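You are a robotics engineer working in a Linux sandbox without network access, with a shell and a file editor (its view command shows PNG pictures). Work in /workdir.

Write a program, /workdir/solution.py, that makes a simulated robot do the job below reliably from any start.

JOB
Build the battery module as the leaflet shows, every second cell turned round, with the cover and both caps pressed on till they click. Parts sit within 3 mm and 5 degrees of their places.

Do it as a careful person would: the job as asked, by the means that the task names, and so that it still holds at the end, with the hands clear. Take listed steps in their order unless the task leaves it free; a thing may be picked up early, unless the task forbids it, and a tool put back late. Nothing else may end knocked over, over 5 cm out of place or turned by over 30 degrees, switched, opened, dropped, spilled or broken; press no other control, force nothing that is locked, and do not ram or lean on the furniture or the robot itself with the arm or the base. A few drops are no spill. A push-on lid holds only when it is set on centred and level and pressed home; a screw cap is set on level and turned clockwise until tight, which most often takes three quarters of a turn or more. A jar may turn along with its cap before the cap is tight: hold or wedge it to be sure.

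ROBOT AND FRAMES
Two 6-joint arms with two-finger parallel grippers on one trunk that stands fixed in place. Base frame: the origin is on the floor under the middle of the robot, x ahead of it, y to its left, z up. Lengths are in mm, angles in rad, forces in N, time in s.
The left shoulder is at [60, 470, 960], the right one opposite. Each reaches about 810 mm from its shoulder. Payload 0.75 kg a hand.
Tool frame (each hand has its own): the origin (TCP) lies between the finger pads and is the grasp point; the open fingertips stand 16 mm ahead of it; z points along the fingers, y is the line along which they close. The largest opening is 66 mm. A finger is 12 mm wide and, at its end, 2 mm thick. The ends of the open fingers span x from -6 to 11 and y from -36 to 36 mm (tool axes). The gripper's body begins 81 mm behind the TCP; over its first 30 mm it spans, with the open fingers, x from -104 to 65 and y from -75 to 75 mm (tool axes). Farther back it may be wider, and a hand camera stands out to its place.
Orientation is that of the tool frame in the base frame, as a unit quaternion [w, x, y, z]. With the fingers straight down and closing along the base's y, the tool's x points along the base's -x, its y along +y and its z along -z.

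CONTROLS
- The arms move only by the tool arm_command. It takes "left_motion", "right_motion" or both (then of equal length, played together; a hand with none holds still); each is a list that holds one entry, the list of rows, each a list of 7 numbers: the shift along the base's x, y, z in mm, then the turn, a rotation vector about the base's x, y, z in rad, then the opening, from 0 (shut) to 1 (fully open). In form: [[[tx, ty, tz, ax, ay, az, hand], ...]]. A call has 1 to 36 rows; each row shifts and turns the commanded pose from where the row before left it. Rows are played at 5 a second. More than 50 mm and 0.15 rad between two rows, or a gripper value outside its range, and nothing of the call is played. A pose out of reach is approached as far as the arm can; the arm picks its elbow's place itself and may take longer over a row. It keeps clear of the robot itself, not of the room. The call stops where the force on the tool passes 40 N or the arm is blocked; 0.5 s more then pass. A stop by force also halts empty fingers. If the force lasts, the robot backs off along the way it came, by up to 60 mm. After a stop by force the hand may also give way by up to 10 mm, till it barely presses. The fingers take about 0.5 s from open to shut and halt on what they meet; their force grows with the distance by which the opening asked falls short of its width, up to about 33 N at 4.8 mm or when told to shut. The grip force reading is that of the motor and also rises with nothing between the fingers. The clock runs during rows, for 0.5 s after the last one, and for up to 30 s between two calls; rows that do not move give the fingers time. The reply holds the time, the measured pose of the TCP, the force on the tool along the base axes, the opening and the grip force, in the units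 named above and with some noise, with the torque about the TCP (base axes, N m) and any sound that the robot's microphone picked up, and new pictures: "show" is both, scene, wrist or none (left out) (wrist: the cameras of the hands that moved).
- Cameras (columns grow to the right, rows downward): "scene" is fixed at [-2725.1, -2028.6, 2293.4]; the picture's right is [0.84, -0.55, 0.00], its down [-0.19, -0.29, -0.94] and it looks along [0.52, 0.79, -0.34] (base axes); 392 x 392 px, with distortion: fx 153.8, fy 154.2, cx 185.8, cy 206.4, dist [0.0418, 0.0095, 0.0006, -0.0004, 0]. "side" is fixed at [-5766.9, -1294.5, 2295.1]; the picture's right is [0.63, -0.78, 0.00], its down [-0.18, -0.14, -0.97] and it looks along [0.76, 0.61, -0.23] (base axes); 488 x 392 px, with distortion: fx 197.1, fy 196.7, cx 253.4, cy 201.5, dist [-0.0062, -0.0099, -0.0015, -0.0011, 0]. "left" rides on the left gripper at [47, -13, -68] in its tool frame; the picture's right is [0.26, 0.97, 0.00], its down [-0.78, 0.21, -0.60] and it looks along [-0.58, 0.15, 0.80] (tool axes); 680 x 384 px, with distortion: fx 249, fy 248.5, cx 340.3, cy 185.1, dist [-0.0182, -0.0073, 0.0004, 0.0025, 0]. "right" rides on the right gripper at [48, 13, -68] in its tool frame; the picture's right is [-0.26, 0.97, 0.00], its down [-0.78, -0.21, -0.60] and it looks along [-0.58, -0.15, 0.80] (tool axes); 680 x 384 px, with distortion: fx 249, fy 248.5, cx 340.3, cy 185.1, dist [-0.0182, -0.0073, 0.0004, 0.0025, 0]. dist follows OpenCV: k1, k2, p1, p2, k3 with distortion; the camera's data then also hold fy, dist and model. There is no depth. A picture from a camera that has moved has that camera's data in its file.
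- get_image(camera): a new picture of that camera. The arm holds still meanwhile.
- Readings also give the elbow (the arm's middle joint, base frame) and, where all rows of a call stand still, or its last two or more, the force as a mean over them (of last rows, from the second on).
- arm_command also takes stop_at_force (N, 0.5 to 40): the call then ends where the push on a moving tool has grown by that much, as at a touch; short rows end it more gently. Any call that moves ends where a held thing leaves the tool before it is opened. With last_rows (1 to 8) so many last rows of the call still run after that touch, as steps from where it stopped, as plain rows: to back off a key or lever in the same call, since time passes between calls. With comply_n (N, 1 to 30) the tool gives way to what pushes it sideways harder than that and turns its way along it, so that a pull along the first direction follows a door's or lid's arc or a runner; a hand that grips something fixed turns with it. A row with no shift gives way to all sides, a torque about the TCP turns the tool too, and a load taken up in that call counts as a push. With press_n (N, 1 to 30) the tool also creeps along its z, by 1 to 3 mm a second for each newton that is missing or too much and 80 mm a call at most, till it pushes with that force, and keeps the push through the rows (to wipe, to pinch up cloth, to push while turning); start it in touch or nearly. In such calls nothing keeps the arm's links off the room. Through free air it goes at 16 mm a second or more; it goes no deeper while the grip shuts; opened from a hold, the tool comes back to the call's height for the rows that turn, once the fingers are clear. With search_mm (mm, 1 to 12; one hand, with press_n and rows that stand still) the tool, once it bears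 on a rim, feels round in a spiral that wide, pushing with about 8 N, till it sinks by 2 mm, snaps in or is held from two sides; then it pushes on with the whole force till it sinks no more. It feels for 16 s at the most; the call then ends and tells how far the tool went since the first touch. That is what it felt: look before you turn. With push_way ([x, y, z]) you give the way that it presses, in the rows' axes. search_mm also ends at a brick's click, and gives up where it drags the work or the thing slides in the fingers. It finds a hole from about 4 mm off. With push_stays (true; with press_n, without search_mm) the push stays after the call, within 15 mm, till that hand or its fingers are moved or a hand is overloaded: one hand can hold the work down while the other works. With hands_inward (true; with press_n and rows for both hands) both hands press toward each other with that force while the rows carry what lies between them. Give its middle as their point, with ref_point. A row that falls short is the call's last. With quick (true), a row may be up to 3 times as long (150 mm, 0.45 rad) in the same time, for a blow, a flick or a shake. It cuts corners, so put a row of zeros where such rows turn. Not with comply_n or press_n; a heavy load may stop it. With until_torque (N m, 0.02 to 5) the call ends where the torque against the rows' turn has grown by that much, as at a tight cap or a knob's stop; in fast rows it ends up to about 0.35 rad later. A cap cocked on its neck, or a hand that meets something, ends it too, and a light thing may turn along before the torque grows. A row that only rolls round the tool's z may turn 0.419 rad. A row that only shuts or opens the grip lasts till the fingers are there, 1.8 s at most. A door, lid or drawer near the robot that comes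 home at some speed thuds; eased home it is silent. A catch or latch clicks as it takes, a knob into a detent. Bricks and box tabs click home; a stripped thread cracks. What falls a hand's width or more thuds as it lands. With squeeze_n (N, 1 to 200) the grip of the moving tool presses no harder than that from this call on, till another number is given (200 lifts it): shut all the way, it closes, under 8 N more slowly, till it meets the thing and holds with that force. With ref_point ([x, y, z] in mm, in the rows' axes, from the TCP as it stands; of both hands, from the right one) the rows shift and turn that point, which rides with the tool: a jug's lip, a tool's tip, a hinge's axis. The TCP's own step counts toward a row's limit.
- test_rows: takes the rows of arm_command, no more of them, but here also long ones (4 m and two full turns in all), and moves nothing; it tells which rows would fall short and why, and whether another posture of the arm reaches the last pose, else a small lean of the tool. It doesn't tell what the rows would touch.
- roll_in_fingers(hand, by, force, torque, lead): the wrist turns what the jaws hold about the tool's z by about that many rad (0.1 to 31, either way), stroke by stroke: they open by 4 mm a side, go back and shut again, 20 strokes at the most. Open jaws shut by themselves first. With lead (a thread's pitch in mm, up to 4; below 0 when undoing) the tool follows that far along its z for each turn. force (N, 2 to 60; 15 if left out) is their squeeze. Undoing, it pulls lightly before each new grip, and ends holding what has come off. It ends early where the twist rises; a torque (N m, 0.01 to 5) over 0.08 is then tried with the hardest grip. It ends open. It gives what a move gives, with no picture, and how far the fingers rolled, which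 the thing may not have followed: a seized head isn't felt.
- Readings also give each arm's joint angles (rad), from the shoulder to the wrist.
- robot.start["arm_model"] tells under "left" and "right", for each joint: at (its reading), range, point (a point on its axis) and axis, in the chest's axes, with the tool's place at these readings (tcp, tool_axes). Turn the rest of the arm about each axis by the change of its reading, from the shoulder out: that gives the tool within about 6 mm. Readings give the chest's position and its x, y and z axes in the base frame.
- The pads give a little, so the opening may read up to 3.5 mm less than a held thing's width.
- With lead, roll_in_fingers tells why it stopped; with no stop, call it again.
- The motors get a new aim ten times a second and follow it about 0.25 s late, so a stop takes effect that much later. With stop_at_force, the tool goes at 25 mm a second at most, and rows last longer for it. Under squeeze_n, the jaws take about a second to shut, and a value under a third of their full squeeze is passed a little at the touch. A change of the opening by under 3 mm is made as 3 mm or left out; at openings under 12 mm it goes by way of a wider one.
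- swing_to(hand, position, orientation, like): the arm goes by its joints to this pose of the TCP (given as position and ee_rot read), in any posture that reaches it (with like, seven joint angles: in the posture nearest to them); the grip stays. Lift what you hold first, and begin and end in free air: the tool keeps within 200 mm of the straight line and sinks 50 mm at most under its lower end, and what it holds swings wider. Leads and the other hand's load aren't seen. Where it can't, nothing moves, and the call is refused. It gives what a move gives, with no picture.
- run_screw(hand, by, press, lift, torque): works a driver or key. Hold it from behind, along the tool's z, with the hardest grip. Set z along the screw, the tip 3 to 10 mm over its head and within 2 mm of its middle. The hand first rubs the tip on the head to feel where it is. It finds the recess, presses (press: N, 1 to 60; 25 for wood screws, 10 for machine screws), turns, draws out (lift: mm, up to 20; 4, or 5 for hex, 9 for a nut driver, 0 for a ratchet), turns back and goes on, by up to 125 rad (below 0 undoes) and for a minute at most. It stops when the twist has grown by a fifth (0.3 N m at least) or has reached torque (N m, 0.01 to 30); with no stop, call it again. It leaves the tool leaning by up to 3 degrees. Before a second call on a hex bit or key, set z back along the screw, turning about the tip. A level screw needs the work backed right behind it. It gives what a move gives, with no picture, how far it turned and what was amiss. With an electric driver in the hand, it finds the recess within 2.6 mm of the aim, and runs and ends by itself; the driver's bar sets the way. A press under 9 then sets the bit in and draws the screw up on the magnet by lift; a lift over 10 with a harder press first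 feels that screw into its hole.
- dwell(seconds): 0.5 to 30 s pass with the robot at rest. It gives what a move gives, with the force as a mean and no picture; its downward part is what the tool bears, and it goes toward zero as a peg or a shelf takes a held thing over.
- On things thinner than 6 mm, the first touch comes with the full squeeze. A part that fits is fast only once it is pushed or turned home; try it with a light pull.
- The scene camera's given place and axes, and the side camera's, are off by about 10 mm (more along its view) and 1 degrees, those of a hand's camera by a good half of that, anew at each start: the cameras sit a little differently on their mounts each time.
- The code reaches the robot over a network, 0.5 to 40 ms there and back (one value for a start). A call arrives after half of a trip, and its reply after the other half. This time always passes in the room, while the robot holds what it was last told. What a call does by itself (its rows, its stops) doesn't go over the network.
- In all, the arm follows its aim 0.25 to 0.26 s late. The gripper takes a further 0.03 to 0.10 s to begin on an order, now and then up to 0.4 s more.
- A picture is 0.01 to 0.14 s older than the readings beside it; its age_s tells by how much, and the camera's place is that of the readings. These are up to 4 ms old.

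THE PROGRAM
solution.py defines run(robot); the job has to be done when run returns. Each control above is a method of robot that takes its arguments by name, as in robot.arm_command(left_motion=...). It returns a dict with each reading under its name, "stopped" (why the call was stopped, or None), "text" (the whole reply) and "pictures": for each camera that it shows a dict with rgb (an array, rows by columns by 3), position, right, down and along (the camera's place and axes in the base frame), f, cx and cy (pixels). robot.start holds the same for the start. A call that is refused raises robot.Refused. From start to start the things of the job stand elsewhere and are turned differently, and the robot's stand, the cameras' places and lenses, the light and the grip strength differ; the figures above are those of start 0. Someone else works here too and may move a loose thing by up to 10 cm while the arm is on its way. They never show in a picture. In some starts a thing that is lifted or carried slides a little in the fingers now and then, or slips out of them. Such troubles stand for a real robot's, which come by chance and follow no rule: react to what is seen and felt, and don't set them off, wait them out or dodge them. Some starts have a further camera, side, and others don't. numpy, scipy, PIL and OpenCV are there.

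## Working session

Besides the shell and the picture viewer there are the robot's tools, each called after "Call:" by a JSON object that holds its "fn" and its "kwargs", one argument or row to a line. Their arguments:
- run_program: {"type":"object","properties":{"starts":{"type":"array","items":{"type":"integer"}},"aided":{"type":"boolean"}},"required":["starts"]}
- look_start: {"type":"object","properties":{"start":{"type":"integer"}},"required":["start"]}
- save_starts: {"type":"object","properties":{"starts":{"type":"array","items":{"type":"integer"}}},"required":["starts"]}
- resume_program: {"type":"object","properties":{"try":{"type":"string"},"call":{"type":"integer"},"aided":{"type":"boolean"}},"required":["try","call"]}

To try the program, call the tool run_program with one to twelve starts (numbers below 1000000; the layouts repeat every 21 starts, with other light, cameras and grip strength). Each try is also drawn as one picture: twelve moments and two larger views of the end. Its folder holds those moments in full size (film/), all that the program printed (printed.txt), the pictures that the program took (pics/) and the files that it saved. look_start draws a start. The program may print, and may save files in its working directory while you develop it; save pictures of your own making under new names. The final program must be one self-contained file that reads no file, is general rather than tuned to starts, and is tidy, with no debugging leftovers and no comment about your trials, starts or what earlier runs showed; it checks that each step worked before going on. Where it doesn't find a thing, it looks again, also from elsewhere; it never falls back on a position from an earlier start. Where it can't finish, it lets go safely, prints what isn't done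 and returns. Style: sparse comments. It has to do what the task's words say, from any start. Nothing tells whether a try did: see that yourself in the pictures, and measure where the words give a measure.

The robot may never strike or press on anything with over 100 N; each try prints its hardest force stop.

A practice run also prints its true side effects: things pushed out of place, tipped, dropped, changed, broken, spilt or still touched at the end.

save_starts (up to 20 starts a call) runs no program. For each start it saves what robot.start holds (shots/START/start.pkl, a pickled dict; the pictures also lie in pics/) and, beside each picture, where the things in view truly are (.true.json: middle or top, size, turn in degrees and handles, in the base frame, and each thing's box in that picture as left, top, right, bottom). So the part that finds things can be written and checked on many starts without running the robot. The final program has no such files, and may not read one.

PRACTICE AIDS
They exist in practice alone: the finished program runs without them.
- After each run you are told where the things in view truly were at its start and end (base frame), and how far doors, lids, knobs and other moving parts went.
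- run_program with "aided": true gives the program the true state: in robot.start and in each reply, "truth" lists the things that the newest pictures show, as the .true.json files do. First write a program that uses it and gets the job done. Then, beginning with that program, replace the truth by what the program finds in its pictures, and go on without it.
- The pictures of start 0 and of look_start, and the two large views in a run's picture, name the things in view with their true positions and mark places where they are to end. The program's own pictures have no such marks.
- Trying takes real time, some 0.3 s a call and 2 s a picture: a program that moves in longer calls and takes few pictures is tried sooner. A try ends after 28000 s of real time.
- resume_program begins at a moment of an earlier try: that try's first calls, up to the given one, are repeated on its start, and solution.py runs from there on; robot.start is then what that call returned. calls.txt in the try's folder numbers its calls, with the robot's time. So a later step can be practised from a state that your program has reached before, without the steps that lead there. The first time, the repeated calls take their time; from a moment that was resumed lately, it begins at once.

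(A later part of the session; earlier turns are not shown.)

```bash
cd /workdir && wc -l src/*.py dev/*.py && ls runs | tail -8
```

```text
   136 src/a_geometry.py
   150 src/b_shapes.py
   252 src/c_vision.py
    89 src/d_search.py
   193 src/e_arm.py
   207 src/f_world.py
   270 src/g_plan.py
    33 src/h_steps.py
   273 src/i_job.py
    23 dev/arm0.py
    39 dev/ba.py
    62 dev/ba2.py
     3 dev/build.py
    28 dev/bundle.py
    20 dev/c2.py
    13 dev/colstat.py
    11 dev/crop.py
    27 dev/data.py
     6 dev/ed.py
    60 dev/fingerfit.py
    40 dev/kin.py
    13 dev/lay.py
    14 dev/mkset.py
    92 dev/models.py
    16 dev/mont.py
    16 dev/ov.py
    36 dev/shapefit.py
    74 dev/shim.py
    10 dev/sol_std.py
    24 dev/t_grip.py
    39 dev/t_plan.py
    10 dev/t_rel.py
    25 dev/t_survey.py
   151 dev/vis.py
  2455 total
015_start8
016_start8
017_start8
018_start8
019_start8
020_start8
021_start8
022_start8
```

```bash
cd /workdir && cat src/a_*.py src/b_shapes.py
```

```text
"""Builds the battery module: four cells, three separators, three links, the cover and two caps.

Parts are found with the hand cameras and measured by fitting their drawn edges to the pictures.
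The same sightings calibrate the arms. Every part is carried with a grasp that suits both its pick
and its place, by way of the table where no single grasp does. Lengths are in mm, angles in rad.
"""
import itertools
from collections import namedtuple
from functools import lru_cache

import cv2
import numpy as np
from scipy.spatial import ConvexHull
from scipy.spatial.transform import Rotation

TABLE = 740.0
UP = np.array([0.0, 0.0, 1.0])


class Trouble(Exception):
    """A step did not work."""


# ---------------------------------------------------------------- frames

def turn(axis, angle):
    c, s = np.cos(angle), np.sin(angle)
    i, j = (axis + 1) % 3, (axis + 2) % 3
    R = np.zeros(np.shape(angle) + (3, 3))
    R[..., axis, axis] = 1
    R[..., i, i] = R[..., j, j] = c
    R[..., i, j], R[..., j, i] = -s, s
    return R


def frame(p=(0, 0, 0), R=np.eye(3)):
    p = np.asarray(p, float)
    T = np.zeros(np.broadcast_shapes(p.shape[:-1], R.shape[:-2]) + (4, 4))
    T[..., :3, :3], T[..., :3, 3], T[..., 3, 3] = R, p, 1
    return T


def planar(x, y, z, yaw=0.0):
    return frame((x, y, z), turn(2, yaw))


def inv(T):
    R = np.swapaxes(T[..., :3, :3], -1, -2)
    return frame(-(R @ T[..., :3, 3:])[..., 0], R)


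def apply(T, P):
    P = np.asarray(P, float)
    if P.ndim == 1:
        return T[..., :3, :3] @ P + T[..., :3, 3]
    return P @ np.swapaxes(T[..., :3, :3], -1, -2) + T[..., None, :3, 3]


def shifted(T, d):
    return frame(T[..., :3, 3] + d, T[..., :3, :3])


def exp(d):
    return frame(d[:3], cv2.Rodrigues(np.array(d[3:], float))[0])


def log(T):
    return np.r_[T[:3, 3], rotvec(T[:3, :3])]


def rotvec(R):
    v = np.array([R[2, 1] - R[1, 2], R[0, 2] - R[2, 0], R[1, 0] - R[0, 1]]) / 2
    s, c = np.linalg.norm(v), (np.trace(R) - 1) / 2
    if c < -0.9:
        return Rotation.from_matrix(R).as_rotvec()
    return v if s < 1e-9 else v * np.arctan2(s, c) / s


def adjoint(T):
    R, (x, y, z) = T[:3, :3], T[:3, 3]
    A = np.zeros((6, 6))
    A[:3, :3] = A[3:, 3:] = R
    A[:3, 3:] = np.array([[0, -z, y], [z, 0, -x], [-y, x, 0]]) @ R
    return A


def wrap(angle):
    return (angle + np.pi) % (2 * np.pi) - np.pi


def norm(v):
    return np.linalg.norm(v, axis=-1)


def tool_down(heading, tilt=0.0):
    """Fingers down, leaning by tilt toward the heading, with the camera behind them."""
    return turn(2, heading) @ turn(1, np.pi - tilt)


# ---------------------------------------------------------------- kinematics

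SHOULDER = {"left": np.array([60.0, 470.0, 960.0]), "right": np.array([60.0, -470.0, 960.0])}
SIGN = {"left": np.array([-1, 1, 1, -1, 1, -1]), "right": np.ones(6)}
UPPER_ARM, FOREARM, HAND, BEND = 305.94, 300.0, 200.0, np.arctan2(60, 300)
LOW = np.array([-1.9, -1.7, 0.40, -2.95, 0.22, -2.95])
HIGH = np.array([1.9, 1.215, 3.0, 2.95, 2.1, 2.95])


def chain(q):
    """Tool pose about the shoulder, with each joint's axis and a point on it."""
    q = np.moveaxis(np.asarray(q, float), -1, 0)
    waist = turn(2, q[0])
    fore = waist @ turn(1, q[1] + q[2])
    rolled = fore @ turn(2, q[3])
    R = rolled @ turn(1, q[4]) @ turn(2, q[5])
    elbow = (waist @ turn(1, q[1] + BEND))[..., 2] * UPPER_ARM
    wrist = elbow + fore[..., 2] * FOREARM
    axes = [waist[..., 2], waist[..., 1], waist[..., 1], fore[..., 2], rolled[..., 1], R[..., 2]]
    points = [0 * elbow, 0 * elbow, elbow, wrist, wrist, wrist]
    return frame(wrist + R[..., 2] * HAND, R), np.stack(axes, -2), np.stack(points, -2)


def inverse(T):
    """Joint angles for a tool pose about the shoulder; the elbow is straight where it is too far."""
    w = T[..., :3, 3] - HAND * T[..., :3, 2]
    d = norm(w)
    upper = np.arccos(np.clip((UPPER_ARM ** 2 + d * d - FOREARM ** 2) / (2 * UPPER_ARM * d), -1, 1))
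    lower = np.arccos(np.clip((FOREARM ** 2 + d * d - UPPER_ARM ** 2) / (2 * FOREARM * d), -1, 1))
    pitch, waist = np.arccos(w[..., 2] / d), np.arctan2(w[..., 1], w[..., 0])
    M = np.swapaxes(turn(2, waist) @ turn(1, pitch + lower), -1, -2) @ T[..., :3, :3]
    return np.stack([waist, pitch - upper - BEND, upper + lower + BEND, np.arctan2(M[..., 1, 2], M[..., 0, 2]),
                     np.arccos(np.clip(M[..., 2, 2], -1, 1)), np.arctan2(M[..., 2, 1], -M[..., 2, 0])], -1)


def slack(q):
    return np.minimum(q - LOW, HIGH - q).min(-1)
# ---------------------------------------------------------------- shapes of the parts

PAINT = dict(mat=(70, 145, 108), blue=(38, 105, 205), red=(215, 55, 50), black=(38, 38, 40), white=(225, 225, 225),
             vent=(105, 105, 108), steel=(140, 140, 138), case=(160, 160, 160), floor=(190, 190, 195),
             wood=(185, 105, 45), yellow=(230, 215, 95), orange=(245, 140, 55), copper=(170, 95, 48),
             cover=(95, 98, 110), handle=(75, 78, 88), pit=(35, 60, 45), ring=(55, 55, 60), hole=(12, 12, 12))
PAINTS = list(PAINT)
PITCH, POST = 33.0, 30.0


def hull(points, paint):
    points = np.asarray(points, float)
    solid, faces, seen = ConvexHull(points), [], []
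    for plane in solid.equations:
        if all(np.abs(plane - other).max() > 1e-4 for other in seen):
            seen.append(plane)
            V = points[solid.vertices]
            V = V[np.abs(V @ plane[:3] + plane[3]) < 1e-4]
            D = V - V.mean(0)
            faces.append((V[np.argsort(np.arctan2(D @ np.cross(plane[:3], D[0]), D @ D[0]))], paint))
    return faces


def corners(x0, x1, y0, y1, z0, z1):
    return np.array(list(itertools.product((x0, x1), (y0, y1), (z0, z1))), float)


def box(x0, x1, y0, y1, z0, z1, paint):
    return hull(corners(x0, x1, y0, y1, z0, z1), paint)


def stack(levels, paint):
    return hull([(a * x, b * y, z) for x, y, z in levels for a in (1, -1) for b in (1, -1)], paint)


def circle(x, y, z, r, n):
    a = np.arange(n) * 2 * np.pi / n
    return np.c_[x + r * np.cos(a), y + r * np.sin(a), np.full(n, z)]


def lathe(x, levels, paint, n):
    return hull(np.vstack([circle(x, 0, z, r, n) for r, z in levels]), paint)


def patch(x0, x1, y0, y1, z, paint):
    return [(np.array([(x0, y0, z), (x1, y0, z), (x1, y1, z), (x0, y1, z)], float), paint)]


def sticker(x0, y0, x1, y1, z0, z1, paint):
    return [(np.array([(x0, y0, z0), (x0, y0, z1), (x1, y1, z1), (x1, y1, z0)], float), paint)]


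class Shape:
    """Flat faces to draw, and boxes to keep clear of. The origin is the middle of the foot."""

    def __init__(self, faces, boxes, turns):
        self.vertices = np.vstack([V for V, _ in faces])
        self.cuts = np.cumsum([0] + [len(V) for V, _ in faces])
        normals = np.array([np.cross(V, np.roll(V, -1, 0)).sum(0) for V, _ in faces])
        self.normals = normals / norm(normals)[:, None]
        self.paints = np.array([PAINTS.index(paint) for _, paint in faces])
        self.boxes = np.array(boxes, float).reshape(-1, 3, 2)
        self.turns = turns  # how many yaws look alike; 0: all
        self.low, self.high = self.vertices.min(0), self.vertices.max(0)
        self.middle = (self.low + self.high) / 2


def case_shape():
    faces = patch(-48, 48, -66, 66, 4.2, "floor") + box(-59.2, 59.2, -99.3, 99.3, -8, 0, "case")
    boxes = [(-59, 59, -100, 100, -8, 0), (-59, 59, -82, 82, 0, 10), (-46, 46, -64, 64, 0, 23)]
    for s in (1, -1):
        end = [(72, 0), (72, 98.4), (70.4, 100), (66, 100), (63.8, 97.8), (63.8, 0)]
        faces += hull([(x, s * y, z) for x in (-49.5, 49.5) for y, z in end], "case")
        side = [(49.5, 0), (49.5, 61.2), (49.2, 61.2), (47.2, 59.2), (47.2, 0)]
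        faces += hull([(s * x, y, z) for y in (-64, 64) for x, z in side], "case")
        faces += box(s * 49.5, s * 59, -81.7, 81.7, 0, 10, "wood") + box(-59, 59, s * 72, s * 81.7, 0, 10, "wood")
        boxes += [(-49.5, 49.5, s * 68 - 4, s * 68 + 4, 0, 100), (s * 48 - 1.5, s * 48 + 1.5, -64, 64, 0, 61)]
    for y in (-PITCH, 0, PITCH):
        faces += box(-47.2, 47.2, y - 1.5, y + 1.5, 0, 23.2, "black")
    for k in range(4):
        y = (1.5 - k) * PITCH
        faces += sticker(-49.7, y - 12, -49.7, y + 12, 33.9, 56.1, "red" if k % 2 else "black")
        faces += sticker(-49.8, y - 6.5, -49.8, y + 6.5, 43.5, 46.5, "white")
        faces += sticker(-49.8, y - 1.5, -49.8, y + 1.5, 38.5, 51.5, "white") * (k % 2)
    return Shape(faces, boxes, 1)


def cell_shape():
    faces = stack([(45, 14, 0), (45, 14, 92.5), (43.5, 12.5, 94)], "blue") + box(-43.6, 43.6, -12.6, 12.6, 94, 95, "white")
    faces += patch(-8, 8, -4.5, 4.5, 95.2, "vent")
    boxes = [(-45, 45, -14, 14, 0, 96)]
    for s, paint in ((1, "red"), (-1, "black")):
        faces += box(s * 17, s * 43.1, -12.2, 12.2, 95, 96.1, paint) + lathe(s * POST, [(6.6, 96), (6.6, 98.7)], paint, 16)
        faces += [(circle(s * POST, 0, 98.8, 6.6, 16), "steel")]
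        faces += lathe(s * POST, [(3.2, 98.8), (3.2, 109.5), (1.6, 110.8)], "steel", 8)
        faces += sticker(s * 30.4, s * 14.1, -s * 30.4, s * 14.1, 46.3, 77.1, "white")
        boxes.append((s * POST - 3, s * POST + 3, -3, 3, 96, 111))
    return Shape(faces, boxes, 1)


def separator_shape():
    faces = box(-44.5, 44.5, -1.5, 1.5, 0, 74.3, "yellow")
    faces += stack([(12, 1.5, 74.3), (12, 1.5, 90.5), (9.3, 1.5, 93.2)], "yellow")
    return Shape(faces, [(-44.5, 44.5, -1.5, 1.5, 0, 74.3), (-12, 12, -1.5, 1.5, 74, 93)], 2)


def stand_shape():
    faces = box(-35, 35, -85, 85, 0, 5.8, "wood")
    for y, s in itertools.product((-60, 0, 60), (1, -1)):
        faces += box(-34.7, 34.7, y + s * 2, y + s * 9.2, 5.8, 30, "wood")
    return Shape(faces, [(-35, 35, -85, 85, 0, 30)], 2)


def link_shape():
    faces = stack([(8.1, 9, 3), (8.1, 9, 14.5), (6.6, 7.5, 16)], "orange")
    for s in (1, -1):
        faces += box(0, s * 26, -9, 9, 0, 3, "copper") + [(circle(s * PITCH / 2, 0, 3.05, 4.2, 12), "pit")]
    return Shape(faces, [(-26, 26, -9, 9, 0, 3), (-8, 8, -9, 9, 3, 16)], 2)


def cover_shape():
    faces = box(-53.5, 53.5, -76, 76, 0, 33, "cover") + patch(21.7, 44.2, -50.3, 50.3, 33.2, "white")
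    faces += stack([(4, 28, 33), (7, 25, 33), (4, 28, 48), (7, 25, 48), (4, 25, 51)], "handle")
    for s, ring in ((1, "ring"), (-1, "red")):
        for radius, z, paint in ((16.5, 33.2, ring), (8.3, 33.22, "cover"), (7.1, 33.24, "hole")):
            faces.append((circle(-POST, s * 1.5 * PITCH, z, radius, 24), paint))
    return Shape(faces, [(-53.5, 53.5, -76, 76, 0, 33), (-7, 7, -28, 28, 33, 51)], 1)


def cap_shape(paint):
    faces = lathe(0, [(12, 5.2), (12, 19.8), (9.8, 22)], paint, 20) + lathe(0, [(5.5, 0), (5.5, 5.2)], paint, 10)
    return Shape(faces, [(-10.5, 10.5, -10.5, 10.5, 0, 22)], 0)


def joined(shape, others):
    faces = [(apply(T, s.vertices[a:b]), PAINTS[paint]) for s, T in [(shape, frame())] + others
             for a, b, paint in zip(s.cuts, s.cuts[1:], s.paints)]
    return Shape(faces, shape.boxes, shape.turns)


SHAPES = {"case": case_shape(), "cell": cell_shape(), "separator": separator_shape(), "stand": stand_shape(),
          "link": link_shape(), "cover": cover_shape(), "black cap": cap_shape("black"), "red cap": cap_shape("red")}
RACK = [planar(0, y, 6) for y in (-60, 0, 60)]
SHAPES["rack"] = joined(SHAPES["stand"], [(SHAPES["separator"], T) for T in RACK])

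# Edges of a finger in the tool frame, with y counted from its pad.
FINGER = np.array([[(8.87, 2.27, 16), (20.12, 26.28, -40)], [(-0.78, -0.08, 16), (8.87, -0.08, 16)],
                   [(-29.29, 7.83, -62), (-0.78, -0.12, 16)]])
KNUCKLE = np.array([(x, y, z) for y in (5, 28) for x, z in ((20, -38), (27, -44), (30, -52), (29, -62))]
                   + [(-29, 8, -62), (-29, 20, -62)], float)
```

```bash
cd /workdir && cat src/e_arm.py
```

```text
# ---------------------------------------------------------------- arms

OPEN = 66.0
STIFFNESS = np.array([43.0, 265.0, 227.0, 10.4, 37.0, 10.4])
JITTER = np.array([1.3, 2.2, 2.5, 5.0, 5.0, 4.0]) * 1e-3
SUBSETS = [np.flatnonzero(bits) for bits in itertools.product((0, 1), repeat=6)][1:]


def stairs(before, path):
    """Postures, and whether each is a stair.

    With the arm nearly straight, the friction of shoulder and elbow turning against each other
    reads as an overload. They take turns there, the rising one first.
    """
    for q in path:
        d = q - before
        if min(q[2], before[2]) < 0.95 and d[1] * d[2] < 0 and min(abs(d[1]), abs(d[2])) > 3e-4:
            half, waiting = before + d / 2, 1 + int(d[2] > 0)
            half[[waiting, 3 - waiting]] = before[waiting], q[3 - waiting]
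            half[4] -= (half[1] + half[2] - before[1] - before[2] - (d[1] + d[2]) / 2) * np.cos(q[3])
            yield half, True
            yield q, True
        else:
            yield q, False
        before = q


class Arm:
    """One arm: its calibration, and joint-level control that allows for sag and friction."""

    def __init__(self, robot, side):
        self.robot, self.side = robot, side
        self.errors = np.zeros(18)  # base pose, joint offsets, tool pose
        self.opening, self.weight = 1.0, 0.0
        self.learnt = np.zeros((2, 6))
        self.take(robot.start)
        self.aim, self.lost = self.q.copy(), True
        self.held, self.heard = None, ""
        view = View(robot.start["pictures"][side])
        self.told_mount = inv(self.read) @ view.read
        self.mount, self.mount_match = view.find_mount(self.told_mount, self.width)

    def take(self, reply):
        side = self.side
        q = np.array(reply[side + "_joint angles"])[[0, 1, 3, 4, 5, 6]] * SIGN[side]
        w, x, y, z = reply[side + "_ee_rot"]
        self.read = frame(reply[side + "_position"], Rotation.from_quat([x, y, z, w]).as_matrix())
        T, axes, points = chain(q)  # the tool's position is read more finely than the joints
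        J = np.vstack([np.cross(axes, T[:3, 3] - points).T / 160, axes.T])
        r = np.r_[(self.read[:3, 3] - SHOULDER[side] - T[:3, 3]) / 160, rotvec(self.read[:3, :3] @ T[:3, :3].T)]
        self.q = q + np.linalg.solve(J.T @ J + np.eye(6), J.T @ r)
        self.width = reply[side + "_width"]
        self.force = np.array(reply.get(side + "_mean force", reply[side + "_wrist_force"]))
        self.reply = reply

    def base(self):
        return shifted(exp(self.errors[:6]), SHOULDER[self.side])

    def pose(self, q):
        return self.base() @ chain(q + self.errors[6:12])[0] @ exp(self.errors[12:])

    def forearm(self, q):
        q = q + self.errors[6:12]
        return self.base() @ frame(chain(q)[2][..., 3, :], turn(2, q[..., 0]) @ turn(1, q[..., 1] + q[..., 2]))

    def joints(self, T):
        return inverse(inv(self.base()) @ T @ inv(exp(self.errors[12:]))) - self.errors[6:12]

    def tool(self):
        return self.pose(self.q)

    def view(self):
        view = View(self.reply["pictures"][self.side])
        view.free &= view.outside_fingers(self.mount, self.width)
        view.q = inverse(shifted(view.read @ inv(self.told_mount), -SHOULDER[self.side]))
        return view

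    def jacobian(self, q, point):
        _, axes, points = chain(q + self.errors[6:12])
        base = self.base()
        axes = axes @ base[:3, :3].T
        return np.vstack([np.cross(axes, point - apply(base, points)).T, axes.T])

    def give(self, q, force):
        """How far the joints yield to a force on the fingertips."""
        return self.jacobian(q, apply(self.pose(q), (0, 0, 10)))[:3].T @ force * 1e-3 / STIFFNESS

    def lag(self, q, way):
        """How far each joint is off its command while it moves the given way (1, -1, or 0 for at ease)."""
        T, _, points = chain(q)
        lever = (1.1 * np.hypot(*points[3, :2]) + 0.7 * np.hypot(*T[:2, 3])) * 1e-3
        forward = np.array([-3, 4, 0, -3, -4, -3])
        backward = np.array([3, 7 + 44 * lever, 13, 3, 2, 3])
        own = (forward * 1e-3 + self.learnt[0]) * (1 + way) / 2 + (backward * 1e-3 + self.learnt[1]) * (1 - way) / 2
        return own + self.give(q, -self.weight * UP)

    def play(self, aims, rest=1, look=False):
        """Commands these joint angles one after the other, a row each or more."""
        rows, before = [], self.aim
        for aim in aims:
            for n in itertools.count(1):
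                T = chain(np.linspace(before, aim, n + 1))[0]
                steps = [np.r_[b[:3, 3] - a[:3, 3], rotvec(b[:3, :3] @ a[:3, :3].T)] for a, b in zip(T, T[1:])]
                if all(norm(s[:3]) < 48 and norm(s[3:]) < 0.145 for s in steps):
                    break
            rows += zip(steps, np.linspace(before, aim, n + 1)[1:])
            before = aim
        rows += [(np.zeros(6), before)] * rest
        for i in range(0, len(rows), 36):
            part = rows[i:i + 36]
            motion = [[[float(v) for v in step] + [float(self.opening)] for step, _ in part]]
            show = "wrist" if look and i + 36 >= len(rows) else "none"
            self.take(self.robot.arm_command(show=show, **{self.side + "_motion": motion}))
            self.aim = part[-1][1]
            self.heard += self.reply["text"]
            if self.reply["stopped"] or "out of reach" in self.reply["text"]:
                self.aim, self.lost = self.q - np.clip(0, self.lag(self.q, 1), self.lag(self.q, -1)), True
                return False
        return True

    def swing(self, q):
        """Goes by the joints to an absolute command."""
        aim = q - self.lag(q, 0)
        T = shifted(chain(aim)[0], SHOULDER[self.side])
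        x, y, z, w = Rotation.from_matrix(T[:3, :3]).as_quat().tolist()
        like = np.insert(aim * SIGN[self.side], 2, 0).tolist()
        self.take(self.robot.swing_to(hand=self.side, position=T[:3, 3].tolist(), orientation=[w, x, y, z], like=like))
        self.aim, self.lost = aim, bool(self.reply["stopped"])

    def follow(self, path, learn=0.0, rest=0, look=False):
        """Runs along a list of joint angles, leading each joint by its friction, and eases off at the end."""
        aims, at, last = [], self.q, np.zeros(6)
        for q, stair in stairs(self.q, path):
            way = np.sign(q - at) * (np.abs(q - at) > 3e-4)
            at, last = np.where(way, q, at), np.where(way, way, last)
            lead = np.where((way == 0) & stair & [0, 1, 1, 0, 0, 0], -0.3 * last, last)
            aims += [at - self.lag(q, lead)] * (3 if stair else 1)
        aims += aims[-1:] * 2 + [at - self.lag(at, 0)]
        start = self.q
        done = self.play(aims, rest, look)
        if done and learn:
            miss = np.clip(self.q - at, -0.012, 0.012)
            change = np.where(np.abs(self.q - start) < 5e-4, miss - 1e-3 * last, learn * miss)
            for j in np.flatnonzero(last):
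                self.learnt[int(last[j] < 0), j] += change[j]
        return done

    def glide(self, legs, speed=40.0, **options):
        """Runs along legs of joint angles, easing into and out of each; speed is in mm a row."""
        path = []
        for leg in legs:
            steps = np.maximum(norm(np.diff(self.pose(leg)[:, :3, 3], axis=0)), 330 * np.abs(np.diff(leg, axis=0)).max(1))
            s = np.r_[0, np.cumsum(steps)]
            if s[-1] > 0.5:
                u = np.linspace(0, 1, int(1.4 * s[-1] / speed) + 3)[1:]
                u = s[-1] * (0.4 * u + 0.3 - 0.3 * np.cos(np.pi * u))
                path += list(np.transpose([np.interp(u, s, q) for q in leg.T]))
        return self.follow(path or [self.q], **options)

    def dip(self, depth):
        """Lowers the hand by the shoulder alone, which keeps it from straying sideways."""
        angle = -depth / self.jacobian(self.q, self.tool()[:3, 3])[2, 1]
        return self.follow([self.q + angle * s * np.eye(6)[1] for s in (1 / 3, 2 / 3, 1)])

    def lean(self, q, force):
        """Bears down with this force on what the hand touches in the posture q."""
        return self.play(np.linspace(self.aim, q - self.lag(q, 0) - self.give(q, force * UP), 5)[1:], 4)

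    def grip(self, width, rows=4, look=False):
        self.opening = np.clip(width / OPEN, 0, 1)
        return self.play([], rows, look)

    def error(self, goal, held):
        return log(inv(goal) @ self.tool() @ held)

    def settle(self, goal, held, tolerance, tries=10):
        """Nudges single joints till the frame held (in the tool) lies at the goal within the tolerance."""
        tolerance = np.array(tolerance, float)
        for _ in range(tries):
            e = self.error(goal, held) / tolerance
            if np.abs(e).max() < 1:
                return True
            J = np.kron(np.eye(2), goal[:3, :3].T) @ self.jacobian(self.q, goal[:3, 3]) / tolerance[:, None]
            best = np.inf, None
            for use in SUBSETS:
                A = J[:, use]
                step = -np.linalg.solve(A.T @ A + 300 * np.eye(len(use)), A.T @ e)
                cost = ((e + A @ step) ** 2).sum() + 0.3 * ((A * JITTER[use]) ** 2).sum() + 300 * step @ step
                if cost < best[0] and np.abs(step).max() > 5e-4:
                    best = cost, np.bincount(use, step, 6)
            if best[1] is None or not self.follow([self.q + best[1]], learn=0.4):
                break
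        return np.abs(self.error(goal, held) / tolerance).max() < 1
```

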